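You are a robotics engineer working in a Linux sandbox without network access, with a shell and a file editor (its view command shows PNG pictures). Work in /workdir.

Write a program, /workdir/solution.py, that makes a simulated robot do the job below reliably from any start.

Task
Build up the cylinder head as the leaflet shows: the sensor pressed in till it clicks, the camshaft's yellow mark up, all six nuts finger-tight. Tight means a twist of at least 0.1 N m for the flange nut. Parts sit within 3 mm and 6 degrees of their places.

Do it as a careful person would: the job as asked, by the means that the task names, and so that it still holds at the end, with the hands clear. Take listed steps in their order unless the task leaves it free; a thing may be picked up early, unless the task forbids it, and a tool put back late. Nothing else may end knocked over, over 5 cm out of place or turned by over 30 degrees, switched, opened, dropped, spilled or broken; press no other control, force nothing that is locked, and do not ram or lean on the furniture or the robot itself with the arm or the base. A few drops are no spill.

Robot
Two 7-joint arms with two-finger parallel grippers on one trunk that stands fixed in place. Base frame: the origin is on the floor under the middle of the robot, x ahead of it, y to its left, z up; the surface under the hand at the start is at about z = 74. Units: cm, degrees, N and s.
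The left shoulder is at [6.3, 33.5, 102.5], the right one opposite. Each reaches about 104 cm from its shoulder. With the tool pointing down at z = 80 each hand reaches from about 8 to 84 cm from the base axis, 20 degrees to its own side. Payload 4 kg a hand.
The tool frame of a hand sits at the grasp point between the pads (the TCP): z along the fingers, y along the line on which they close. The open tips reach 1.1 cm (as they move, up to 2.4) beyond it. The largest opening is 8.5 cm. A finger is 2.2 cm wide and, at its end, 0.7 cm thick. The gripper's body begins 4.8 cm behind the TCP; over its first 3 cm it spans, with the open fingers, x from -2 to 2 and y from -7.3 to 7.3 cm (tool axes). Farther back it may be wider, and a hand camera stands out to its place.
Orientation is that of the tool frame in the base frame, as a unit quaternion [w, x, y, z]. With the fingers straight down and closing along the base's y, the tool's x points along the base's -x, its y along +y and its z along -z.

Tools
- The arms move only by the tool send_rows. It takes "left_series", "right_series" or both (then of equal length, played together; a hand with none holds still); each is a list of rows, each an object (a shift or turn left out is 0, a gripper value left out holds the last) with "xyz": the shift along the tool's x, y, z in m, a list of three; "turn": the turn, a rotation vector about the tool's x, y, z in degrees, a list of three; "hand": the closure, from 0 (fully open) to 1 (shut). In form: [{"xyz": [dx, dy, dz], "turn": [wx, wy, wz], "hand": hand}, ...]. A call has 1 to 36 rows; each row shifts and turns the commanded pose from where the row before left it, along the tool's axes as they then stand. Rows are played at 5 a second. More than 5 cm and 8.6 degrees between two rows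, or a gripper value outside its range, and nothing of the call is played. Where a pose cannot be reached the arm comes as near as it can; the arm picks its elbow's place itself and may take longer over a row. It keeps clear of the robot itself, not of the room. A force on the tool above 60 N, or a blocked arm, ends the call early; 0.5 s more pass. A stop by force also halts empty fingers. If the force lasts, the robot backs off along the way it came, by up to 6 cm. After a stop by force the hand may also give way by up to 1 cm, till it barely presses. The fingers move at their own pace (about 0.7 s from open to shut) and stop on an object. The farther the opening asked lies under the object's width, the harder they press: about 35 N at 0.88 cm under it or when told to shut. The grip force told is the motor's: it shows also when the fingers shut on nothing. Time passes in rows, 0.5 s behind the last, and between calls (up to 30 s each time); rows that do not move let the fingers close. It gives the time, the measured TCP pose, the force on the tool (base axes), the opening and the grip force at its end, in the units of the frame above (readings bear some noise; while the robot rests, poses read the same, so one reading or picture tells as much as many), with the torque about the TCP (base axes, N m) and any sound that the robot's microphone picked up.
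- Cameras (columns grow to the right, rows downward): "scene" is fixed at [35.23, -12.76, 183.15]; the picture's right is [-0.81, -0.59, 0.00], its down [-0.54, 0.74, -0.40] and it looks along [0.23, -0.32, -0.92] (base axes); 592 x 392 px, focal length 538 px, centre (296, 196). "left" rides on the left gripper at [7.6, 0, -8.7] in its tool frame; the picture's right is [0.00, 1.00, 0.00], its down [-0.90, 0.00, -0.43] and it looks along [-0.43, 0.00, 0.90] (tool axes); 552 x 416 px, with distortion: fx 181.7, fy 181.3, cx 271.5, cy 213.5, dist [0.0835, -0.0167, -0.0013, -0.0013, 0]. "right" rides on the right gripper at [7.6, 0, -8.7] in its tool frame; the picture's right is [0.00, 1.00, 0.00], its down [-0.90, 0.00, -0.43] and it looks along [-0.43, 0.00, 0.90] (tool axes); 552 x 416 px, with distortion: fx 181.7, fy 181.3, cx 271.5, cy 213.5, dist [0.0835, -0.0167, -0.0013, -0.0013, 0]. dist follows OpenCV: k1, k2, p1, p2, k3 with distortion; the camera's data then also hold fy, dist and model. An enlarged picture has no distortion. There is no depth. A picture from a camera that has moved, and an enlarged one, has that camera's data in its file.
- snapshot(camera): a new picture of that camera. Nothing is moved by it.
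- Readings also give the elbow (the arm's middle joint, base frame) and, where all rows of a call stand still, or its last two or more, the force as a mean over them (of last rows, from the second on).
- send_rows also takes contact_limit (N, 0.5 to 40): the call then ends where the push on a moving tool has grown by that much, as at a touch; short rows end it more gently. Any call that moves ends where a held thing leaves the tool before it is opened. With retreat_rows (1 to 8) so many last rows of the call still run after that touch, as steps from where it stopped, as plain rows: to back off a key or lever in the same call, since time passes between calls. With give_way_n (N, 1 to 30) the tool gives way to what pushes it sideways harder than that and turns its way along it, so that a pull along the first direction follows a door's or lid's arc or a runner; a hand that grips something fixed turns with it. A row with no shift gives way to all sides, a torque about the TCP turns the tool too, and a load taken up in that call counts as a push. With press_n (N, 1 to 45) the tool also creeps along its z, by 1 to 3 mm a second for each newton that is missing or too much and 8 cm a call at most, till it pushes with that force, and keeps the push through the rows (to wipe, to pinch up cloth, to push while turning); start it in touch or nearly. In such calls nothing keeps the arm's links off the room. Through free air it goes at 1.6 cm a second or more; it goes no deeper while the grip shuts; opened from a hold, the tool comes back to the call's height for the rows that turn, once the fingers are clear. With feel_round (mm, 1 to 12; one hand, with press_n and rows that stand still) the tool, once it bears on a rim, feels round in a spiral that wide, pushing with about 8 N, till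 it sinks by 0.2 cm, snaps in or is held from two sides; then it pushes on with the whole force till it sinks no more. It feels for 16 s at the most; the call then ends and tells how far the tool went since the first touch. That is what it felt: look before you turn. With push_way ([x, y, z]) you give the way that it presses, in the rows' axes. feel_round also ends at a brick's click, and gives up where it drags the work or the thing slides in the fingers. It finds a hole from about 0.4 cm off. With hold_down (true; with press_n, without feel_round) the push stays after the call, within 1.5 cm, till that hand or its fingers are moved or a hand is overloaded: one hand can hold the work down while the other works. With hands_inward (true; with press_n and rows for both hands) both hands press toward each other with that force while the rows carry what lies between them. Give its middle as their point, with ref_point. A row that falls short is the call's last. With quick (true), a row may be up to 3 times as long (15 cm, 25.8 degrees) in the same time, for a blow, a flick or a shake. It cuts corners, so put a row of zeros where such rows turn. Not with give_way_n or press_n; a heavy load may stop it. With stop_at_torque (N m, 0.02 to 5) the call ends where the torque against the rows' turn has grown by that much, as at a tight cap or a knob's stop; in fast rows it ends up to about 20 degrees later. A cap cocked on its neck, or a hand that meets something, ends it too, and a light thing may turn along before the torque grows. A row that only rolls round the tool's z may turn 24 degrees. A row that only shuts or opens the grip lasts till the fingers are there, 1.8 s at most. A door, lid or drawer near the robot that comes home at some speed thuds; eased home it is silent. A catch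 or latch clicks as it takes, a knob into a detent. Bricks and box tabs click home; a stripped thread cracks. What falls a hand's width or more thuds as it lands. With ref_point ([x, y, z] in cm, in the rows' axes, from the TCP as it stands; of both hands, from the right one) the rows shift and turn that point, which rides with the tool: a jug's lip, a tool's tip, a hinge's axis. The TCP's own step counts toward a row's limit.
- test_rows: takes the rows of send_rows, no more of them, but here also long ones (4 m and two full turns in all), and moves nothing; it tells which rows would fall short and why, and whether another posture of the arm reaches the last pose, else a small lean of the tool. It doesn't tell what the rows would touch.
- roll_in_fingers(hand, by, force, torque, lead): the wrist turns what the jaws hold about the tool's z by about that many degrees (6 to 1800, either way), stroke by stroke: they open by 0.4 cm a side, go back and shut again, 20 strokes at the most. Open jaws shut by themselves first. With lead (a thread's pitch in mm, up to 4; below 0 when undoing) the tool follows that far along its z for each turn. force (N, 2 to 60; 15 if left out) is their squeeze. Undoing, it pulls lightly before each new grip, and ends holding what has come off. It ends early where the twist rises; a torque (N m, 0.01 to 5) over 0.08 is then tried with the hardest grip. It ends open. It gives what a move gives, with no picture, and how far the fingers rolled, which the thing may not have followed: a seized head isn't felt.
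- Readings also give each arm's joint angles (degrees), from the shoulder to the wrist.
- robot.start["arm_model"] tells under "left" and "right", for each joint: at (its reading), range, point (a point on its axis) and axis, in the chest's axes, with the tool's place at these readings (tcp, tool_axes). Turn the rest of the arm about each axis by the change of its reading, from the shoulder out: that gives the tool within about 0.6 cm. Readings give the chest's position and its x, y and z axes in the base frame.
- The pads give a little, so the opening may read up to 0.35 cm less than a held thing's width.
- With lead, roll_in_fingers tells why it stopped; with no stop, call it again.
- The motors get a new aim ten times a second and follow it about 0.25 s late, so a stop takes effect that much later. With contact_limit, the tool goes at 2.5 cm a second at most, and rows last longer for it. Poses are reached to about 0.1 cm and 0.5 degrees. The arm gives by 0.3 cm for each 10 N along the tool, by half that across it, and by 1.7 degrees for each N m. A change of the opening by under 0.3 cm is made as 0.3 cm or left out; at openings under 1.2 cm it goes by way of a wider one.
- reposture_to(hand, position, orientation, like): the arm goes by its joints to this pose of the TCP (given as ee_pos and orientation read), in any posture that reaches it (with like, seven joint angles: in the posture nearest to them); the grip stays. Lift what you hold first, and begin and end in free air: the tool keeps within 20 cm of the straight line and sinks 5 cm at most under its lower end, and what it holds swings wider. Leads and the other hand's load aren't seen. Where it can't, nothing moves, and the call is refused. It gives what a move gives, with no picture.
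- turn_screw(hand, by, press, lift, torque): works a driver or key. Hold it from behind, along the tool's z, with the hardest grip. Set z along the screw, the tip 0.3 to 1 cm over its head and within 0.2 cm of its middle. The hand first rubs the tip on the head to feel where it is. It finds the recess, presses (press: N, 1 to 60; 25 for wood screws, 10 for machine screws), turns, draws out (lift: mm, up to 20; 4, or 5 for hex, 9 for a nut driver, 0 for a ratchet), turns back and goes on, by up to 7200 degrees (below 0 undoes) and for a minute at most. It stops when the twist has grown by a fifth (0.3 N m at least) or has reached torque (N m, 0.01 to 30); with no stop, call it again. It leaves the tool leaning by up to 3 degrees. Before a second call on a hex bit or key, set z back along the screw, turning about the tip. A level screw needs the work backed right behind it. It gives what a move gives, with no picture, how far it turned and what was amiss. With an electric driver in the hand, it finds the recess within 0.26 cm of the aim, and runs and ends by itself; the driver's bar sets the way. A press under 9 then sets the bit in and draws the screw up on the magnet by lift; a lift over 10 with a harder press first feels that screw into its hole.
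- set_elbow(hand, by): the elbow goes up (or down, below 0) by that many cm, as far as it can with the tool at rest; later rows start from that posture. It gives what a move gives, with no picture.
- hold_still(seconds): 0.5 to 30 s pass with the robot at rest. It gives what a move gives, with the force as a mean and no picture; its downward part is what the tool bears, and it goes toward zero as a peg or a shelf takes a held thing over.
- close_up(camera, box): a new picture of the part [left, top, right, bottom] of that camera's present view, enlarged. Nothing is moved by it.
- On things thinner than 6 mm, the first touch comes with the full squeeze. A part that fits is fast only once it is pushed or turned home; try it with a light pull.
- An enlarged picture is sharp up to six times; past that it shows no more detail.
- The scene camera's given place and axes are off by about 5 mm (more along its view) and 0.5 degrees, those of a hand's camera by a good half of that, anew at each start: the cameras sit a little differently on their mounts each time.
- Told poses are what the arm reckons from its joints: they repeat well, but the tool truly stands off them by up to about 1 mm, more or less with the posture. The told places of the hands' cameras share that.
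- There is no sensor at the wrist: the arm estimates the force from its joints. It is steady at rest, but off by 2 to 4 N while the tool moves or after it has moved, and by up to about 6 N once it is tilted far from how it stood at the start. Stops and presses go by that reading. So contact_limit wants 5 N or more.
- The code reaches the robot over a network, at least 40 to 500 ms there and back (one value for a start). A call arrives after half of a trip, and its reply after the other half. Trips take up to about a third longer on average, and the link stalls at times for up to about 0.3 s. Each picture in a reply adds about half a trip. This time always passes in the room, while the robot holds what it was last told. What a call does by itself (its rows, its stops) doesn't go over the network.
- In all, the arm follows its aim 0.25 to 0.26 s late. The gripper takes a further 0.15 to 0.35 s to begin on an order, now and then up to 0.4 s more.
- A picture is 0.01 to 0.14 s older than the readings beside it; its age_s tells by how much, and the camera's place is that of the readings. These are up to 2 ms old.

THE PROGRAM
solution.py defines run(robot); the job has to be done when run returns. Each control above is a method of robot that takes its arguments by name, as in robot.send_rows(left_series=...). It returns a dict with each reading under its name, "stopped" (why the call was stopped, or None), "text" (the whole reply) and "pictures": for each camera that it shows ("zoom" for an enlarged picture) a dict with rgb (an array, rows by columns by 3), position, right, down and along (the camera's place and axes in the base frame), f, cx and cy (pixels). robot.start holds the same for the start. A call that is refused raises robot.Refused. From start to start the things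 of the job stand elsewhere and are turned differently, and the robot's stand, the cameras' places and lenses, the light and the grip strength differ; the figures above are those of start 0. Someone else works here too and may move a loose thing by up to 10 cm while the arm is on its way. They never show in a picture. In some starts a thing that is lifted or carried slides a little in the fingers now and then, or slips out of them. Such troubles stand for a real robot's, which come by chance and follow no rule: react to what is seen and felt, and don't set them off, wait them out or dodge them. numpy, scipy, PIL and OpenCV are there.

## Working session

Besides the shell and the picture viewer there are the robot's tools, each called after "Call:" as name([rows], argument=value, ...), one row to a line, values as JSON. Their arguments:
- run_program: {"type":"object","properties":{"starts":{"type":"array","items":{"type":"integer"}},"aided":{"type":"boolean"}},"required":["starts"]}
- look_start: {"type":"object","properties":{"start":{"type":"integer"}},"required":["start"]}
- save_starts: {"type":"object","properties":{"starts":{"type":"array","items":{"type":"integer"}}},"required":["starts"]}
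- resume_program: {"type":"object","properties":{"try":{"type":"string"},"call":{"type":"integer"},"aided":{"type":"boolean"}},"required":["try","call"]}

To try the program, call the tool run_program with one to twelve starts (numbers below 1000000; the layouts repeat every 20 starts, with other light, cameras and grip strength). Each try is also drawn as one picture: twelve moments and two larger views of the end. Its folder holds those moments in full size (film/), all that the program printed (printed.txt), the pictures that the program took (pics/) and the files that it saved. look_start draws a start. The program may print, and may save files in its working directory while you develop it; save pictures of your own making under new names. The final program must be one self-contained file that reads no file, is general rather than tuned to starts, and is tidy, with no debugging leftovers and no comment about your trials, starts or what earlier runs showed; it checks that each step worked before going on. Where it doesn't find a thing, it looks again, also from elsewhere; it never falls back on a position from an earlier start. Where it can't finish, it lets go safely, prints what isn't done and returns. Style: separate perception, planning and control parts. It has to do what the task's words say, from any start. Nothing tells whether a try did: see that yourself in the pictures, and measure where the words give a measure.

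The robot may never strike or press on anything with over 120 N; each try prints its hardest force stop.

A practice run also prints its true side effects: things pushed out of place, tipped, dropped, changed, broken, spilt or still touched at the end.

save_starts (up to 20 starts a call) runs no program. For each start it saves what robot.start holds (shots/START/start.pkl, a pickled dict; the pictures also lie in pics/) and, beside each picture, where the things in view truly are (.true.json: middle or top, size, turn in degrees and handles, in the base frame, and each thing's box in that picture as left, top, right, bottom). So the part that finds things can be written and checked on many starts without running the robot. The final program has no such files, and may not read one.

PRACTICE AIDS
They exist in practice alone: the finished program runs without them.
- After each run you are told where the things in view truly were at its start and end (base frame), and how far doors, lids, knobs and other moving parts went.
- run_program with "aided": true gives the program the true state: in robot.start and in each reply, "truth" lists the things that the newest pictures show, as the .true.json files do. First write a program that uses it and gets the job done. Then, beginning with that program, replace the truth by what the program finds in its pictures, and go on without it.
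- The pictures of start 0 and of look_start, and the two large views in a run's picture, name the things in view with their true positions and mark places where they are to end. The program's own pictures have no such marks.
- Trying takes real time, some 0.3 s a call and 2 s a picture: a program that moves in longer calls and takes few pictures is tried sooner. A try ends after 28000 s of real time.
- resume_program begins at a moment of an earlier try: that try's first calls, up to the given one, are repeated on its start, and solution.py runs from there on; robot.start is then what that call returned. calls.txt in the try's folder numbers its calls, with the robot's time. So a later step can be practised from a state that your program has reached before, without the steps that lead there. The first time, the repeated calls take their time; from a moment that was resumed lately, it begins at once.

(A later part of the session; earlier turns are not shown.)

```bash
cd /workdir; cat src/50_job.py
```

```text
# ======================================================================================
# Control: looking round, and handling the parts
# ======================================================================================

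NUT_TRAVEL = 0.7            # from where a nut rests on its thread down to the cap
THREAD_LEAD = 1.25          # mm
NUT_TORQUE = 0.2            # N m
PATIENCE = 16               # how many transfers and mishaps may pass before a further seat is filled
MOST_VAIN_SEARCHES = 8
SEARCH_PLACES = ((0, 2), (-34, 2), (36, 2), (-17, 14), (17, 14), (-17, -9), (17, -9), (0, 16), (0, -11),
                 (-34, 20), (36, 20), (-52, 0), (54, 0))      # in the head's frame


class Fitter:
    """The two arms at the bench. One of them works while the other is parked."""

    def __init__(self, robot):
        self.robot = robot
        self.arms = {side: Arm(robot, side) for side in ("left", "right")}
        self.arm, self.scene = self.arms["right"], None
        self.failures, self.vain_searches = [], 0

    def planner(self):
        return Planner(self.scene, {side: arm.bare_reach for side, arm in self.arms.items()}, self.failures)

    def travel(self, goal, opening=None):
        """Takes the working arm to the goal; by way of its parking place, if it has wound itself up."""
        self.arm.raise_elbow()
        if self.arm.winding > 85:
            self.park()
        self.cross(goal, opening)

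    def cross(self, goal, opening):
        """Takes the working arm over all that is known to the goal."""
        arm, load = self.arm, self.arm.load
        pace = (3.0, 5.0) if load and load.kind is CAMSHAFT else ()
        for _ in range(3):
            if self.scene is None:
                legs = [[arm.reach.leaned_in(pose) for pose in arm.reach.swing(arm.pose, goal, arm.twist)]]
            else:
                skin = np.vstack([GRIPPER_SKIN, *([load.skin[::3]] if load else [])])
                legs = route(arm.reach, self.scene.relief(), skin, arm.pose, goal, arm.twist)
            stop = arm.follow([pose for leg in legs for pose in paced(leg, *pace)], opening)
            if stop or arm.load is not load:
                raise Trouble(stop or f"the {load.kind.name} has slipped out")
            distance, angle = gap_between(arm.pose, legs[-1][-1])
            if distance < 0.6 and angle < 2.5:
                return
            arm.raise_elbow()
        raise Trouble("the arm did not get where it was sent")

    def park(self):
        arm = self.arm
        if gap_between(arm.pose, arm.reach.parking())[0] > 2:
            self.cross(arm.reach.parking(), None if arm.load else FULL_OPENING)
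        if arm.winding > 30:
            arm.unwind()

    def use(self, side):
        if side != self.arm.side:
            self.park()
            self.arm = self.arms[side]
        return self.arm

    # --- Looking

    def overlook(self, target, height):
        """Brings a camera high over the target."""
        side = min(self.arms, key=lambda side: self.arms[side].reach.viewpoint(target, height)[1] + (side != self.arm.side))
        self.travel(self.use(side).reach.viewpoint(target, height)[0], FULL_OPENING)
        self.arm.calibrate()

    def first_views(self):
        """Views in which to look for the head."""
        for pictures in (self.robot.snapshot(camera="scene")["pictures"], self.robot.start["pictures"]):
            yield View(pictures["scene"], camera_pose(pictures["scene"]))
        for bearing in (0, -40, 40, -70, 70):
            target = carry(turn(Z, bearing), (62, 0, BENCH_HEIGHT))
            self.overlook(target, 48)
            yield self.arm.view(target, 4)

    def survey(self):
        """Finds the head, first roughly and then from close by."""
        for self.arm in self.arms.values():
            self.park()
            self.arm.calibrate()
        for first in self.first_views():
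            rough = find_head(first)
            if rough:
                self.scene, top = scene_from(first, rough), carry(rough.pose, 8 * Z)
                self.overlook(carry(rough.pose, 2 * Y), 38)
                view = self.arm.view(top, 14)
                for leeway in (1.5, 0.7, 0.2):
                    fit = head_near(view, self.scene, top, leeway)
                    self.scene.head = Thing(HEAD, levelled(fit.pose))
                if fit.support > GOOD_SUPPORT:
                    first.pose = self.scene.head.pose @ inverse(rough.pose) @ first.pose
                    self.scene = scene_from(first, self.scene.head)
                    return
        raise Trouble("the cylinder head is nowhere to be seen")

    def sweep(self, place):
        """Looks over the bench round that place for the large things. It gives close views of all else."""
        scene, place, closer = self.scene, np.r_[place[:2], self.scene.level], []
        self.overlook(place, 36)
        unread = self.arm.view(place, 7)
        wide = copy(unread)
        scene.note_bench(wide)
        scene.observe(wide, WOODEN_KINDS)
        scene.lay_ground()
        scene.observe(wide, (CAMSHAFT,))
        spots = [patch.mean(0) for patch in scene.unexplained(wide, 0.5) if np.ptp(patch, axis=0).max() < 14]
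        spots = [spot for spot in spots if np.linalg.norm(spot - place) < 30]
        while spots:
            group = [spot for spot in spots if np.linalg.norm(spot - spots[0]) < 13]
            view = self.arm.view((np.min(group, 0) + np.max(group, 0)) / 2, 15)
            closer.append(view)
            spots = [spot for spot in spots[1:] if not view.holds(view.project(spot), 3.5 * view.scale(spot))]
        return unread, closer

    def search(self, seats, *first):
        """Looks over the bench, from ever new places, till it knows of a part for each of the seats."""
        scene, wides, pending = self.scene, [], []
        scene.loose = [thing for thing in scene.loose if thing.support > FAIR_SUPPORT]
        aside = 7 * turn(Z, 137 * self.vain_searches)[:2, 0] * (self.vain_searches > 0)
        places = [*first, *carry(scene.head.pose, lifted(SEARCH_PLACES + aside, 0, 2))]
        for place in places:
            wide, closer = self.sweep(place)
            wides, pending = wides + [wide], pending + closer
            if len(wides) == len(places) or all(map(scene.one, (CAMSHAFT, *WOODEN_KINDS))):
                while pending:
                    scene.observe(pending.pop(0), SMALL_KINDS)
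                if not scene.lacks(seats):
                    return wides
        self.vain_searches += 1
        return wides

    def look_at(self, thing, near, shunned=()):
        """A close view of the thing, by the working arm if it can have one."""
        for side in sorted(self.arms, key=lambda side: side != self.arm.side):
            pose = lookout(self.arms[side].reach, self.scene, thing, near, shunned)
            if pose is not None:
                self.use(side)
                self.travel(pose, FULL_OPENING)
                return self.arm.view(thing.middle, min(28, 160 / thing.kind.radius))
        raise Trouble(f"there is no view of the {thing.kind.name}")

    # --- Taking and putting

    def choose(self, seats):
        """The next transfer, planned on a fresh look at its part. A part that lies badly is pushed free first."""
        scene, kind, seen, searched = self.scene, seats[0].kind, [], False
        for _ in range(16):
            planner = self.planner()
            fresh, stale = ([thing for thing in scene.candidates(kind) if (thing in seen) == was_seen]
                            for was_seen in (True, False))
            transfer = planner.next_transfer(fresh, seats, self.arm.side)
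            if transfer and transfer.cost < MOST_COST:
                return transfer
            if stale:
                likely = planner.next_transfer(stale, seats, self.arm.side)
                thing, near = (likely.thing, likely.pick) if likely else (stale[0], self.arm.pose)
                place = thing.middle
                self.use(likely.side if likely else self.arm.side)
                scene.observe(self.look_at(thing, near), SMALL_KINDS if kind in SMALL_KINDS else (kind,), thing)
                seen += [thing for thing in scene.loose if np.linalg.norm(thing.middle - place) < 3]
            elif scene.lacks(seats) and not searched:
                searched = bool(self.search(seats, self.arm.pose[:3, 3]))
            elif way := next(filter(None, map(planner.haul if kind is CAMSHAFT else planner.shove, fresh)), None):
                (self.haul if kind is CAMSHAFT else self.shove)(way)
                seen = []
            elif transfer:
                return transfer
            else:
                break
        raise Trouble(f"there is no way to take the {kind.name}" if fresh else f"no further {kind.name} is to be seen")

    def shove(self, shove):
        """Pushes a part along with the shut fingers."""
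        arm = self.use(shove.side)
        self.failures.append(shove.start)
        self.travel(moved(shove.start, HOVER * Z), 0.0)
        arm.feel(shove.start)
        if gap_between(arm.pose, shove.start)[0] < 0.3:
            arm.feel(moved(shove.start, shove.push), stride=0.3)
            shove.thing.pose = moved(shove.thing.pose, (arm.pose - shove.start)[:3, 3] * [1, 1, 0] - 0.4 * unit(shove.push))
            arm.move(moved(arm.pose, -0.3 * unit(shove.push)))
        arm.move(moved(arm.pose, HOVER * Z))

    def grasp(self, transfer):
        """Grips the part, after a last look from just above it. It gives the part's pose in the tool's frame."""
        arm, thing = self.use(transfer.side), transfer.thing
        hold, back = inverse(transfer.pick) @ thing.pose, way_in(transfer.pick)
        self.failures.append(transfer.pick)
        self.travel(moved(transfer.pick, 2 * back + Z), self.planner().widest_opening(transfer))
        pose = lying_pose(arm.view(carry(transfer.pick, 2 * Z), 35), self.scene, thing)
        if pose is None:
            raise Trouble(f"the {thing.kind.name} is not where it was")
        pick = pose @ inverse(hold)
        arm.feel(moved(pick, 2 * back), moved(pick, 0.6 * back))
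        arm.feel(pick)
        if gap_between(arm.pose, pick)[0] > 0.3:
            raise Trouble(f"the fingers met something on their way to the {thing.kind.name}")
        arm.grip(0)
        if not -0.4 < arm.opening - transfer.width < 0.25:
            raise Trouble(f"the fingers did not close on the {thing.kind.name}")
        return nudge(step_between(arm.pose, pick) * [1, 0, 1, 0, 1, 0]) @ hold

    def take(self, transfer):
        hold, arm, thing = self.grasp(transfer), self.arm, transfer.thing
        arm.load = Thing(thing.kind, hold)
        self.scene.loose.remove(thing)
        if arm.move(moved(arm.pose, HOVER * Z)) or not arm.load:
            raise Trouble(f"the {thing.kind.name} did not come up")
        self.failures.pop()

    def haul(self, transfer):
        """Slides a part over the bench, with the end that is held just off it."""
        hold, arm = self.grasp(transfer), self.arm
        arm.follow(paced([arm.pose, *(moved(pose, 0.5 * Z) for pose in (arm.pose, transfer.goal @ inverse(hold)))], 0.5, 1.5))
        transfer.thing.pose = arm.pose @ hold
        self.let_go(transfer.thing.kind.play)

    def lower(self, place, goal):
        """Lowers the held part to its goal. It tells whether the part got near enough to be let go."""
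        arm, hold = self.arm, self.arm.load.pose

        def height():
            return (arm.pose @ hold)[2, 3] - place.pose[2, 3]

        tool, rise = goal @ inverse(hold), goal[2, 3] - place.pose[2, 3]
        highest = min(place.drop + 0.28, max(rise + 0.3, place.entry - 1.3)) if place.entry else rise + 1.0
        arm.feel(moved(tool, (place.entry + 0.4 - rise) * Z))
        arm.feel(moved(tool, -0.2 * Z * (rise < 0.1)), stride=0.3)
        if height() > highest and place.entry and place.kind not in (FOLLOWER, CAMSHAFT):
            arm.push_down(10, feel_round=3)
        return height() < highest

    def put(self, place, goal, seats):
        """Brings the held part to its goal and lets it go. If it slides in the fingers, it may go elsewhere."""
        arm, scene = self.arm, self.scene
        for _ in range(5):
            above = place.entry + 1.2 - (goal[2, 3] - place.pose[2, 3])
            self.travel(moved(goal, above * Z) @ inverse(arm.load.pose))
            view = arm.view(carry(arm.pose, arm.load.middle), min(45, 170 / place.kind.radius))
            arm.load, has_slid = held_pose(view, arm.pose, arm.load)
            if not has_slid:
                if place in seats:
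                    arm.correct(view, view_error(view, scene, goal[:3, 3], arm.load.body.at(arm.pose)))
                self.failures.append(goal @ inverse(arm.load.pose))
                if self.lower(place, goal):
                    self.failures.pop()
                    break
                if not arm.load or arm.move(moved(arm.pose, 1.5 * Z)) or not arm.load:
                    raise Trouble(f"the {place.kind.name} has slipped out")
            place, goal = self.place_for_load(seats)
        else:
            raise Trouble(f"the {place.kind.name} does not go into its place")
        self.let_go(place.kind.play)
        place.thing = Thing(place.kind, moved(goal, (place.pose[2, 3] - goal[2, 3]) * Z))
        (scene.fitted if place in seats else scene.loose).append(place.thing)
        return place

    def place_for_load(self, seats):
        arm = self.arm
        found = self.planner().resting_place(arm.side, arm.load, arm.opening, seats)
        if found is None:
            raise Trouble(f"there is no place to set the {arm.load.kind.name} down")
        return found

    def let_go(self, play):
        arm = self.arm
        arm.load = None
        arm.grip(arm.opening + play)
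        backed = moved(arm.pose, 2 * way_in(arm.pose))
        arm.move(backed, moved(backed, 2 * Z))

    def back_off(self):
        """Takes the tool up and away from whatever went wrong."""
        arm = self.arm
        arm.send([{}] * 4)
        if arm.load:
            arm.move(moved(arm.pose, HOVER * Z))
        else:
            self.let_go(1.0 if arm.read("gripper_force") > 5 else 0.0)

    # --- Making sure of a fitted part

    def inspect(self, seat):
        """How much too high the part stands in its seat. One that sits askew counts as loose again."""
        thing, eyes = seat.thing, []
        for _ in range(3):
            view = self.look_at(thing, self.arm.pose, eyes)
            self.arm.correct(view, view_error(view, self.scene, thing.middle))
            seen = seated_pose(view, self.scene, thing)
            eyes.append(view.eye)
            off = step_between(thing.pose, seen.pose)
            askew = np.linalg.norm(off[:2]) > 0.22 or np.linalg.norm(off[3:5 if thing.kind.turns > 2 else 6]) > 4
            if seen.support > 0.55 and not askew:
                thing.pose = thing.pose @ turn(Z, off[5] * (thing.kind is NUT))
                return off[2]
            if seen.support > 0.55 and len(eyes) > 1:
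                self.scene.loose.append(seen)
                break
        self.scene.fitted.remove(thing)
        seat.thing = None
        raise Trouble(f"the {thing.kind.name} does not sit in its place")

    def come_down_on(self, thing, height, width, yaws):
        """Brings the fingertips straight down to that height on the thing, or till they touch."""
        found = self.planner().upright_tool(thing, height, width, yaws)
        if found is None:
            raise Trouble(f"the {thing.kind.name} cannot be reached from above")
        arm, tool = self.use(found[0]), found[1]
        self.travel(moved(tool, 2.5 * Z), 2 * width)
        arm.feel(moved(tool, 0.6 * Z))
        arm.feel(tool, stride=0.3)
        return arm

    def press(self, thing):
        """Presses the thing down with the shut fingers, harder and harder. It tells whether it clicked."""
        arm = self.come_down_on(thing, thing.kind.body.points[:, 2].max(), 0.0, range(0, 360, 15))
        arm.sounds.clear()
        for force in (20, 32, 45):
            if not arm.sounds:
                arm.push_down(force)
        arm.move(moved(arm.pose, HOVER * Z))
        return bool(arm.sounds)

    def screw_down(self, nut, bottom):
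        """Turns the nut down to that height with the fingers. It tells whether the twist came to what is asked."""
        arm = self.come_down_on(nut, 0.35, 1.3, heading(nut.pose[:3, 0]) + np.arange(0, 360, 60))
        stop = None
        while not stop and carry(arm.pose, fingertip(1.3) * Z)[2] > bottom + 0.2:
            stop = arm.roll(900, THREAD_LEAD, NUT_TORQUE)
        arm.move(moved(arm.pose, HOVER * Z))
        nut.pose = moved(nut.pose, (bottom - nut.pose[2, 3]) * Z)
        return bool(stop) and "torque" in stop

    def secure(self, seat):
        """Checks a part that has been put in, and presses or screws it home where it has to be."""
        thing, proud = seat.thing, self.inspect(seat)
        for _ in range(3):
            if thing.kind is NUT:
                thing.pose = moved(thing.pose, max(proud, 0) * Z)
                tight = self.screw_down(thing, seat.pose[2, 3] - NUT_TRAVEL)
                proud = self.inspect(seat)
                seat.fast = tight and proud < 0.25
            elif thing.kind is SENSOR:
                clicked = self.press(thing)
                seat.fast = self.inspect(seat) < (0.3 if clicked else 0.12)
            elif proud < 0.25:
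                return
            else:
                self.press(thing)
                proud = self.inspect(seat)
            if seat.fast:
                return
        raise Trouble(f"the {thing.kind.name} does not go home")

    # --- The job

    def build(self, steps):
        """Fills the seats step by step. After a mishap it takes stock and goes on."""
        seats = [seat for step in steps for seat in step]
        for wide in self.search(seats):
            self.scene.note_clutter(copy(wide))
        self.scene.lay_ground()
        doubtful, scene_of_mishap, most_filled, patience = [], None, 0, PATIENCE
        while True:
            empty = next(filter(None, ([seat for seat in step if not seat.thing] for step in steps)), [])
            doubtful = [seat for seat in doubtful if seat.thing]
            filled = sum(bool(seat.thing) for seat in seats)
            if filled > most_filled and not doubtful:
                most_filled, patience = filled, PATIENCE
            try:
                if self.arm.load:
                    self.put(*self.place_for_load([]), [])
                elif scene_of_mishap is not None:
                    self.search(seats, scene_of_mishap)
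                    scene_of_mishap = None
                elif doubtful:
                    self.secure(doubtful[0])
                    doubtful.pop(0)
                elif not empty:
                    return
                elif patience <= 0:
                    raise Trouble(f"the {empty[0].kind.name} gets no nearer to its place")
                else:
                    patience -= 1
                    transfer = self.choose(empty)
                    self.take(transfer)
                    place = self.put(transfer.seat, transfer.goal, empty)
                    if place in empty:
                        doubtful = [place] + [seat for seat in exposed(steps) if len(empty) == 1 and seat is not place]
            except Trouble:
                patience -= 1
                scene_of_mishap, doubtful = self.arm.pose[:3, 3], exposed(steps)
                self.back_off()
                if patience <= 0 or self.vain_searches > MOST_VAIN_SEARCHES:
                    raise

    def stand_clear(self):
        """Sets down what is still held, and parks the working arm."""
        for action in (lambda: self.arm.load and self.put(*self.place_for_load([]), []), self.park):
            try:
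                action()
            except Trouble:
                self.back_off()


def exposed(steps):
    """The filled seats whose parts could still be knocked out, and put back."""
    covers = {ADJUSTER: FOLLOWER, FOLLOWER: CAMSHAFT, CAMSHAFT: CAP, CAP: NUT}
    filled = [seat for step in steps for seat in step if seat.thing]
    return [seat for seat in filled if not seat.fast and all(other.kind is not covers.get(seat.kind) for other in filled)]


def scene_from(view, head):
    scene = Scene(head)
    scene.note_bench(view, doubt=2)
    leaflet = find_leaflet(view, head)
    scene.fixtures += [leaflet] if leaflet else []
    scene.lay_ground()
    return scene


def levelled(pose):
    return moved(turn(Z, heading(pose[:3, 0])), (*pose[:2, 3], BENCH_HEIGHT))


def seats_in(head):
    """The seats in the order of the leaflet's steps."""
    def seat(kind, place, drop, entry):
        return Seat(kind, head @ shift(*place), drop, entry)

    return ([seat(ADJUSTER, (x, BORE_Y, 5.0), 1.2, 2.2) for x in VALVE_X],
            [seat(FOLLOWER, (x, 0, 8.2), 0, 0.5) for x in VALVE_X],
            [seat(SENSOR, (*BOSS, BOSS_TOP), 0.7, 1.65)],
            [seat(CAMSHAFT, (0, 0, CAM_AXIS), 0, 4.5)],
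            [seat(CAP, (x, 0, CAM_AXIS), 1.5, 2.95) for x in TOWER_X],
            [seat(NUT, (x, y, 13.8), 0, 0.45) for x in TOWER_X for y in both(STUD_Y)])


def run(robot):
    fitter, steps = Fitter(robot), seats_in(np.eye(4))
    try:
        fitter.survey()
        steps = seats_in(fitter.scene.head.pose)
        fitter.build(steps)
    except Trouble as trouble:
        undone = [seat.kind.name for step in steps for seat in step
                  if not seat.thing or (seat.kind in (SENSOR, NUT) and not seat.fast)]
        print(f"Giving up: {trouble}. Not done:", ", ".join(f"{undone.count(name)} x {name}" for name in dict.fromkeys(undone)))
    fitter.stand_clear()
```

```bash
cd /workdir; cat src/25_scene.py src/27_checks.py
```

```text
# ======================================================================================
# Perception: the things on the bench
# ======================================================================================

BENCH_HEIGHT = 74.0
LEAST_SUPPORT, FAIR_SUPPORT, GOOD_SUPPORT = 0.38, 0.49, 0.58
TIPPINGS = np.array([turn(Y, pitch) @ turn(X, roll) for pitch in range(-20, 21, 2) for roll in range(-20, 21, 2)])


def camera_pose(picture):
    axes = np.array([picture["right"], picture["down"], picture["along"]]).T
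    return pose_of(Rotation.from_matrix(axes).as_matrix(), picture["position"])


def swivelled(kind, pose, yaws):
    """The pose, turned by each yaw about the upright through the thing's middle."""
    middle = shift(*carry(pose, kind.middle))
    return [middle @ turn(Z, yaw) @ inverse(middle) @ pose for yaw in yaws]


def distinct(matches, count, apart=(3, 40)):
    """The best matches whose poses differ by more than that distance or angle."""
    kept = []
    for match in sorted(matches, key=lambda match: -match[0]):
        if len(kept) < count and all(np.any(np.array(gap_between(match[1], other[1])) > apart) for other in kept):
            kept.append(match)
    return kept


def bench_points(view, level):
    """The points of the bench's top that the view shows bare."""
    return view.at_height(view.bare[view.rays(view.bare)[:, 2] < -0.2], level)


def inside(outline, point):
    """How far the point lies inside a convex outline on the bench."""
    return cv2.pointPolygonTest(outline, (float(point[0]), float(point[1])), True)


def find_large(view, kind, spots, yaws, fits_in):
    """Finds a large thing that stands near one of the spots, turned by one of yaws(spot)."""
    gains = gains_over(view, np.where(view.blocked, UNKNOWN, BENCH))
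    matches = [match_colours(view, gains, kind.body, [moved(turn(Z, yaw), spot) for yaw in yaws(spot)], 9)[0]
               for spot in spots]
    things = [Thing(kind, np.eye(4), 0.0)]
    for _, pose in distinct([match for match in matches if fits_in(match[1])], 6, (4, 15)):
        for _ in range(2):
            _, pose = match_colours(view, gains, kind.body, swivelled(kind, pose, range(-8, 9, 2)), 3, 80)[0]
        fit = fit_edges(view, kind.body, pose, pose, (0.7, 0.7, 0.4, 0.1, 0.1, 2))
        things.append(Thing(kind, fit.pose, fit.support))
    return max(things, key=lambda thing: thing.support)


def find_head(view):
    """The head, which stands on the bench and faces the robot; None where it is not seen."""
    points = bench_points(view, BENCH_HEIGHT)
    points = points[np.hypot(*points[:, :2].T) < 125]
    if len(points) < 100:
        return None
    bench = cv2.convexHull(np.float32(points[:, :2]))
    spots = [np.array([x, y, BENCH_HEIGHT]) for x in range(0, 106, 13) for y in range(-91, 92, 13)
             if inside(bench, (x, y)) > 0 and np.hypot(x, y) < 105]
    head = find_large(view, HEAD, spots, lambda spot: heading(spot) - 90 + np.arange(-72, 73, 12),
                      lambda pose: inside(bench, pose[:3, 3]) > 5)
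    return head if head.support > 0.5 else None


def find_leaflet(view, head):
    """The leaflet, which stands behind the head and faces it; None where it is not seen."""
    spots = carry(head.pose, [(x, y, 0) for x in range(-26, 27, 13) for y in (22, 35)])
    leaflet = find_large(view, LEAFLET, spots, lambda spot: heading(head.pose[:3, 0]) + np.arange(-30, 31, 10),
                         lambda pose: True)
    return leaflet if leaflet.support > 0.5 else None


def is_tipped(pose):
    return np.abs(pose[2, :3]).max() < np.cos(np.radians(1.5))


def stands_out(view, gains, thing):
    """Whether the thing's silhouette differs from the background; of a standing adjuster, its top."""
    body = thing.body
    if thing.kind is ADJUSTER and thing.pose[2, 2] > 0.9:
        body = body.only([-2, -1])
    region = view.mask(body)
    judged = region & gains.any(0)
    return judged.sum() > 0.35 * region.sum() and np.mean(gains[UNKNOWN, judged] > 1) > 0.6


def rule_out(thing, other):
    """Whether the two cannot both be there."""
    if thing.kind is other.kind and thing.kind not in SMALL_KINDS:
        return True
    apart = np.linalg.norm(thing.middle - other.middle)
    return apart < 1.0 or (apart < thing.kind.radius + other.kind.radius and (
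        thing.body.contains(other.skin, -0.25).any() or other.body.contains(thing.skin, -0.25).any()))


def marked_roll(view, pose):
    """The camshaft's pose, rolled so that its mark falls where the view shows yellow and its cams on edges."""
    red, green, blue = cv2.split(np.float32(view.rgb) + 6)
    yellow = np.float32((green > 2.1 * blue) & (green > 0.65 * red))
    yellow = cv2.GaussianBlur(yellow, (0, 0), 0.3 * view.scale(pose[:3, 3]))
    mark = CAMSHAFT.body.only(CAMSHAFT.body.materials == BRASS)
    rolled = [pose @ turn(X, roll) for roll in sorted(range(-180, 180, 4), key=abs)]
    matches = distinct([(yellow[view.mask(mark.at(pose))].sum(), pose) for pose in rolled], 2, (3, 50))
    fits = [fit_edges(view, CAMSHAFT.body, pose, pose, (0.1, 0.1, 0.1, 5, 0.3, 0.3), coarse=False)
            for score, pose in matches if score >= 0.5 * matches[0][0]]
    return max(fits, key=lambda fit: fit.support).pose


class Scene:
    """What is known of the bench: the fixtures, the loose parts and those that are fitted."""

    def __init__(self, head):
        self.head, self.fixtures = head, [head]
        self.loose, self.fitted, self.clutter = [], [], []
        self.flat = Relief(head.pose @ shift(-80, -40), 0.1, np.full((900, 1650), self.level, np.float32))
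        self.bare = Relief(self.flat.frame, 1.0, np.zeros((90, 165), np.uint8))
        self.bench = np.float32(carry(head.pose, lifted(rectangle(both(20), both(10)), 0, 2))[:, :2])
        self.lay_ground()

    @property
    def level(self):
        return self.head.pose[2, 3]

    def lay_ground(self):
        """Maps the tops of all that stays in place. Beyond the bench's sides and back it puts walls."""
        ground = self.flat.raised_by(*(thing.body for thing in self.fixtures))
        self.footing = ground.widened(-0.2)
        corners = np.int32(ground.cells(lifted(self.bench, self.level, 2)))
        free = cv2.fillConvexPoly(np.zeros(ground.heights.shape, np.uint8), corners, 1)
        free[:int(ground.cells(carry(self.head.pose, -7 * Y))[1]), corners[:, 0].min():corners[:, 0].max()] = 1
        self.ground = ground.raised_by(*self.clutter)
        np.maximum(self.ground.heights, self.level + 14, out=self.ground.heights, where=free == 0)

    def things(self, but=None):
        return [thing for thing in (*self.fixtures, *self.fitted, *self.loose) if thing is not but]

    def screen(self, but=None):
        return join(*(thing.body for thing in self.things(but)))

    def one(self, kind):
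        return next((thing for thing in self.things() if thing.kind is kind), None)

    def lacks(self, seats):
        """Whether fewer loose parts of some kind are known than there are empty seats for them."""
        needed = Counter(seat.kind for seat in seats if not seat.thing)
        return bool(needed - Counter(thing.kind for thing in self.loose if thing.support > FAIR_SUPPORT))

    def candidates(self, kind):
        """The loose parts of that kind; but only those in the head, if there are any, as they are in the way."""
        loose = [thing for thing in self.loose if thing.kind is kind]
        return [thing for thing in loose if thing.middle[2] > self.level + DECK and kind is not CAMSHAFT] or loose

    def inland(self, points):
        """How far each point lies inside the bench's known outline."""
        sides = unit(np.roll(self.bench, -1, 0) - self.bench)[:, ::-1] * [-1, 1]
        return (points[..., :2] @ sides.T - np.sum(sides * self.bench, 1)).min(-1)

    def note_bench(self, view, doubt=0):
        """Adds what the view shows bare to what is known of the bench's top, but for a rim of doubt."""
        seen, cells = 0 * self.bare.heights, np.int32(np.round(self.bare.cells(bench_points(view, self.level))))
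        cells = cells[np.all((cells >= 0) & (cells < seen.shape[::-1]), 1)]
        seen[cells[:, 1], cells[:, 0]] = 1
        self.bare.heights |= cv2.erode(cv2.morphologyEx(seen, cv2.MORPH_CLOSE, disc(2)), disc(doubt))
        for whole in blobs(cv2.morphologyEx(self.bare.heights, cv2.MORPH_CLOSE, disc(2)), 100)[:1]:
            self.bench = cv2.convexHull(np.float32(np.vstack([self.bare.points(whole)[:, :2], self.bench])))[:, 0]

    def gains(self, view, known):
        """The colour gains over the flat tops of the bench and of these things."""
        rows, columns = np.mgrid[2:view.size[1]:4, 2:view.size[0]:4]
        inland = cv2.resize(self.inland(view.at_height(np.dstack([columns, rows]), self.level)), tuple(view.size))
        on_bench = np.uint8(inland > 3)
        if len(view.bare):
            cv2.fillConvexPoly(on_bench, cv2.convexHull(np.int32(view.bare)), 1)
        background = np.uint8(np.where(on_bench & (inland > -1), BENCH, UNKNOWN))
        bodies = join(*(thing.body for thing in known))
        view.paint(background, bodies)
        view.paint(background, bodies.only(~np.isin(bodies.materials, (WOOD, PLATE))), value=UNKNOWN)
        plain = np.uint8(np.isin(background, (BENCH, WOOD, PLATE)) & ~view.blocked)
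        background[cv2.erode(plain, disc(1 + 0.08 * view.scale_at_height(self.level))) == 0] = UNKNOWN
        return gains_over(view, background)

    def resting_poses(self, view, kind, pose):
        """The poses near that one, seen at the same place, in which the thing may rest."""
        def along_ray(pose, rise):
            middle = carry(pose, kind.middle)
            return moved(pose, view.at_height(view.project(middle), middle[2] + rise) - middle)

        def dropped(pose, tippings):
            for _ in range(3):
                middle = shift(*carry(pose, kind.middle))
                tipped = middle @ tippings @ inverse(middle) @ pose
                gaps = self.footing.clearance(tipped, kind.skin)
                best = np.argmax(gaps - 0.3 * np.sqrt(1 - np.minimum(tippings[:, 2, 2], 1)))
                if abs(gaps[best]) < 0.1:
                    under = self.ground.widened(0.3).clearance([middle], [0 * Z])[0]
                    overhangs = under > 0.4 + np.ptp(carry(pose, kind.skin)[:, 2]) / 2
                    return [] if overhangs and len(tippings) == 1 else [along_ray(tipped[best], -gaps[best])]
                pose = along_ray(pose, -gaps[best])
            return []

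        lowest = carry(pose, kind.skin)[:, 2].min()
        on_bench = along_ray(pose, self.level - lowest)
        if kind in WOODEN_KINDS:
            return [on_bench]
        poses = [resting for start in (on_bench, along_ray(on_bench, PLATE_TOP), pose)
                 for tippings in (np.eye(4)[None], TIPPINGS)[kind is CAMSHAFT:] for resting in dropped(start, tippings)]
        return [pose for _, pose in distinct([(-index, pose) for index, pose in enumerate(poses)], 3, (0.3, 3))]

    def settle(self, view, kind, pose, leeway, screen, coarse=True):
        """Fits the thing to the view's edges; a tipped thing is free to tip further."""
        frame = moved(turn(Z, heading(pose[:3, 0])), carry(pose, kind.middle))
        tipping = (0.15, 3, 3) if is_tipped(pose) else (0.01, 0.02, 0.02)
        swivel = 15 if kind is NUT and coarse else leeway * 30 / kind.radius
        if kind is CAMSHAFT:
            rough = fit_edges(view, kind.body, pose, frame, (2 * leeway, leeway, 0.15, 0.01, 1, 1), screen, coarse)
            pose, tipping, coarse = marked_roll(view, rough.pose), (0.15, 5, 1), False
            frame = moved(frame, carry(pose, kind.middle) - frame[:3, 3])
        fit = fit_edges(view, kind.body, pose, frame, (leeway, leeway, *tipping, swivel), screen, coarse)
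        return Thing(kind, fit.pose, fit.support, fit.samples, unit(frame[:3, 3] - view.eye))

    def recognise(self, view, gains, kinds, patch):
        """The thing of one of these kinds that best explains a patch of the picture, or None."""
        screen = join(*(thing.body for thing in self.fixtures))
        ray = unit(view.rays(patch[len(patch) // 2]))
        enter, leave = screen.crossings([view.eye], [ray])
        level = max([self.level, *(view.eye[2] + ray[2] * enter[leave > enter])]) if kinds[0].radius < 4 else self.level
        spot = view.at_height(patch.mean(0), level + 0.8) - 0.8 * Z
        size = np.linalg.norm(patch - patch.mean(0), axis=1).max() / view.scale(spot)
        matches = []
        for kind in [kind for kind in kinds if kind.radius < 4 * size]:
            reach = abs(size - kind.radius) + 0.15 * kind.radius + 0.5
            for rest, like in kind.rests:
                poses = [kind.laid(rest, yaw, spot) for yaw in range(0, 360 // like, 15 if kind.radius < 5 else 6)]
                found = match_colours(view, gains, kind.body, poses, reach, 22 + 2 * kind.radius)
                matches += [(*match, kind) for match in distinct(found, 2)]
        matches.sort(key=lambda match: -match[0])
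        rivals = []
        for score, pose, kind in matches[:6]:
            if score < max(0.6 * matches[0][0], 0.25 * kind.radius ** 2):
                continue
            _, pose = match_colours(view, gains, kind.body, swivelled(kind, pose, range(-6, 7, 3)), 0.5, 70)[0]
            for resting in self.resting_poses(view, kind, pose):
                thing = self.settle(view, kind, resting, 0.12 + 0.015 * kind.radius, screen)
                if thing.support > LEAST_SUPPORT and stands_out(view, gains, thing):
                    rivals.append((thing, 0.7 * score / matches[0][0] - 0.03 * is_tipped(resting) - 0.2 * (resting[2, 2] < -0.5)))
        most = max([20, *(thing.evidence for thing, _ in rivals)])
        return max(rivals, key=lambda rival: rival[1] + 0.5 * rival[0].evidence / most, default=[None])[0]

    def shows(self, view, thing):
        """Whether the view shows enough of the thing to judge by."""
        points = thing.skin[np.linspace(0, len(thing.kind.skin) - 1, 60, dtype=int)]
        points = points[view.holds(view.project(points))]
        column, row = np.int32(view.project(points)).T
        points = points[~view.blocked[row, column]]
        if len(points) < {CAMSHAFT: 58, **dict.fromkeys(WOODEN_KINDS, 40)}.get(thing.kind, 52):
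            return False
        enter, leave = self.head.body.crossings(points, unit(view.eye - points), 0.1)
        return np.sum(~np.any(leave > np.maximum(enter, 0), 1)) > 35

    def observe(self, view, kinds, afresh=None):
        """Brings the beliefs about things of these kinds in line with the view."""
        beliefs, doubted = self.fixtures if kinds is WOODEN_KINDS else self.loose, []
        for thing in [thing for thing in beliefs if thing.kind in kinds and self.shows(view, thing)]:
            again = self.settle(view, thing.kind, thing.pose, 0.1, self.screen(but=thing), False)
            if again.support < max(GOOD_SUPPORT, thing.support - 0.1) or thing is afresh:
                beliefs.remove(thing)
                doubted.append(thing)
            thing.support, thing.samples = again.support, again.samples
            if again.support > GOOD_SUPPORT:
                thing.pose, thing.sight = again.pose, again.sight
        gains = self.gains(view, self.things() if kinds is SMALL_KINDS else self.fixtures)
        scale = view.scale_at_height(self.level)
        odd = np.uint8(gains[WOOD if kinds is WOODEN_KINDS else UNKNOWN] > 1.2)
        odd = cv2.morphologyEx(odd, cv2.MORPH_CLOSE, disc(1))
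        regions = [view.mask(thing.body) & gains.any(0) for thing in doubted]
        doubted = [thing for thing, region in zip(doubted, regions)
                   if thing.support > GOOD_SUPPORT or odd[region].sum() >= 0.15 * region.sum()]
        while True:
            wanted = [kind for kind in kinds if kind in SMALL_KINDS or not self.one(kind)]
            solid = cv2.morphologyEx(odd, cv2.MORPH_OPEN, disc(0.3 * scale))
            patches = wanted and blobs(solid, 0.5 * (scale * min(kind.radius for kind in wanted) ** 0.7) ** 2)
            if not patches:
                break
            thing = self.recognise(view, gains, wanted, patches[0])
            covered = thing and view.mask(thing.body, 0.2 * scale)
            if thing and np.any(solid[covered]) and self.shows(view, thing):
                rivals = [thing, *(other for other in beliefs + doubted if rule_out(thing, other))]
                beliefs[:], doubted = ([other for other in some if other not in rivals] for some in (beliefs, doubted))
                beliefs.append(max(rivals, key=lambda rival: rival.evidence))
                gains[:, covered], odd[covered] = 0, 0
            else:
                odd[patches[0][:, 1], patches[0][:, 0]] = 0
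        beliefs += doubted

    def unexplained(self, view, thickness):
        """The patches of the view, at least so thick, that nothing known explains, as points on the bench."""
        odd = np.uint8(self.gains(view, self.things())[UNKNOWN] > 1.2)
        odd = cv2.morphologyEx(odd, cv2.MORPH_OPEN, disc(thickness / 2 * view.scale_at_height(self.level)))
        return [view.at_height(patch, self.level) for patch in blobs(odd, 12)]

    def note_clutter(self, view):
        """Takes every bulky thing that is not known for a tall obstacle."""
        for patch in self.unexplained(view, 4.5):
            corners = cv2.boxPoints(cv2.minAreaRect(np.float32(patch[:, :2])))
            self.clutter.append(prism("dark", corners, self.level, self.level + 24))

    def relief(self):
        """The tops of everything, in coarse cells."""
        return self.ground.raised_by(*(thing.body for thing in (*self.fitted, *self.loose))).coarser(4)

    def relief_around(self, kind, pose):
        """In fine cells, the tops that fingers have to mind at a part in that pose."""
        middle = carry(pose, kind.middle)
        others = [thing.body for thing in (*self.fitted, *self.loose) if thing.kind is not kind
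                  or (kind is not CAMSHAFT and np.linalg.norm(thing.middle - middle) > 0.8)]
        return self.ground.around(middle, 13 + kind.radius).raised_by(*others).hollowed(kind.body.at(pose))


# ======================================================================================
# Perception: the head from close by, and the parts in the hand and in their seats
# ======================================================================================

def head_near(view, scene, point, leeway, screen=None):
    """The head's pose as the view shows it near that point."""
    frame = pose_of(scene.head.pose[:3, :3], point)
    screens = [thing.body for thing in (*scene.fitted, *scene.loose)] + ([screen] if screen else [])
    return fit_edges(view, HEAD.body, scene.head.pose, frame, (leeway, leeway, 0.03, 0.02, 0.02, 2 * leeway),
                     join(*screens) if screens else None, leeway > 0.1)


def view_error(view, scene, point, screen=None):
    """How far off its place the view shows the head near that point."""
    fit = head_near(view, scene, point, 0.1, screen)
    if fit.support < 0.7:
        fit = max(fit, head_near(view, scene, point, 0.2, screen), key=lambda fit: fit.support)
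    return (carry(fit.pose @ inverse(scene.head.pose), point) - point) * (fit.support > FAIR_SUPPORT)


def lying_pose(view, scene, thing):
    """Fits a loose part anew, from close by. It gives None where it is no longer there.

    A part that seems to have moved may only rest a step higher or lower than the last view suggested.
    """
    screen, spread, found = scene.screen(but=thing), (0.12, 0.12, 0.005, 0.05, 0.05, 4 / thing.kind.radius), []
    for rise in (0, 0.85, -0.85):
        guess = Thing(thing.kind, moved(thing.pose, np.multiply(thing.sight, rise / thing.sight[2])))
        fit = fit_edges(view, thing.kind.body, guess.pose, shift(*guess.middle), spread, screen)
        if fit.samples < 30 and not rise:
            return thing.pose
        off = np.linalg.norm(carry(fit.pose, thing.kind.middle) - guess.middle)
        if fit.support > LEAST_SUPPORT and scene.footing.clearance([fit.pose], thing.kind.skin)[0] > -0.4 - (not rise):
            found.append((fit.support - off - 0.15 * bool(rise), fit.pose))
            if off < 0.3 and fit.support > FAIR_SUPPORT:
                break
    return max(found, key=lambda option: option[0], default=(0, None))[1]


def held_pose(view, tool, load):
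    """Fits the part between the pads, and tells whether it has slid along them or swivelled on them."""
    contact = tool @ shift(z=1.6) @ turn(Y, angle_about(Y, Z, -tool[2, :3]))
    swivel, roll = 8 / max(1.0, load.kind.radius / 3), 5 if load.kind is CAMSHAFT else 0.7
    steady, free = (fit_edges(view, load.kind.body, tool @ load.pose, contact, spread) for spread in (
        (0.06, 0.04, 0.02, 0.7, 0.15 * load.kind.radius, 0.7), (0.25, 0.04, 0.4, roll, swivel, roll)))
    fit = free if free.support > steady.support + 0.1 else steady
    held = Thing(load.kind, inverse(tool) @ fit.pose, fit.support)
    return held, fit is free or np.linalg.norm(held.middle - load.middle) > 0.16 + 0.06 * load.kind.radius


def seated_pose(view, scene, thing):
    """Fits a part that has been put into its seat: first as if it sat well, then more freely."""
    kind, screen = thing.kind, scene.screen(but=thing)
    body = kind.body.outlined_above(0.05) if kind is CAP else kind.body     # no seam shows between it and its tower
    pose = marked_roll(view, thing.pose) if kind is CAMSHAFT else thing.pose
    swing = 2 / kind.radius
    tight = np.array([0.04, 0.04, 0.15, 2 if kind is CAMSHAFT else swing, swing, 8 if kind is NUT else swing])
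    well, loosely = (fit_edges(view, body, pose, pose @ shift(*kind.middle), spread, screen)
                     for spread in (tight, np.maximum(tight, [0.4, 0.4, 0.6, *[8 * swing] * 3])))
    fit = loosely if loosely.support > well.support + 0.12 else well
    return Thing(kind, fit.pose, fit.support)
```

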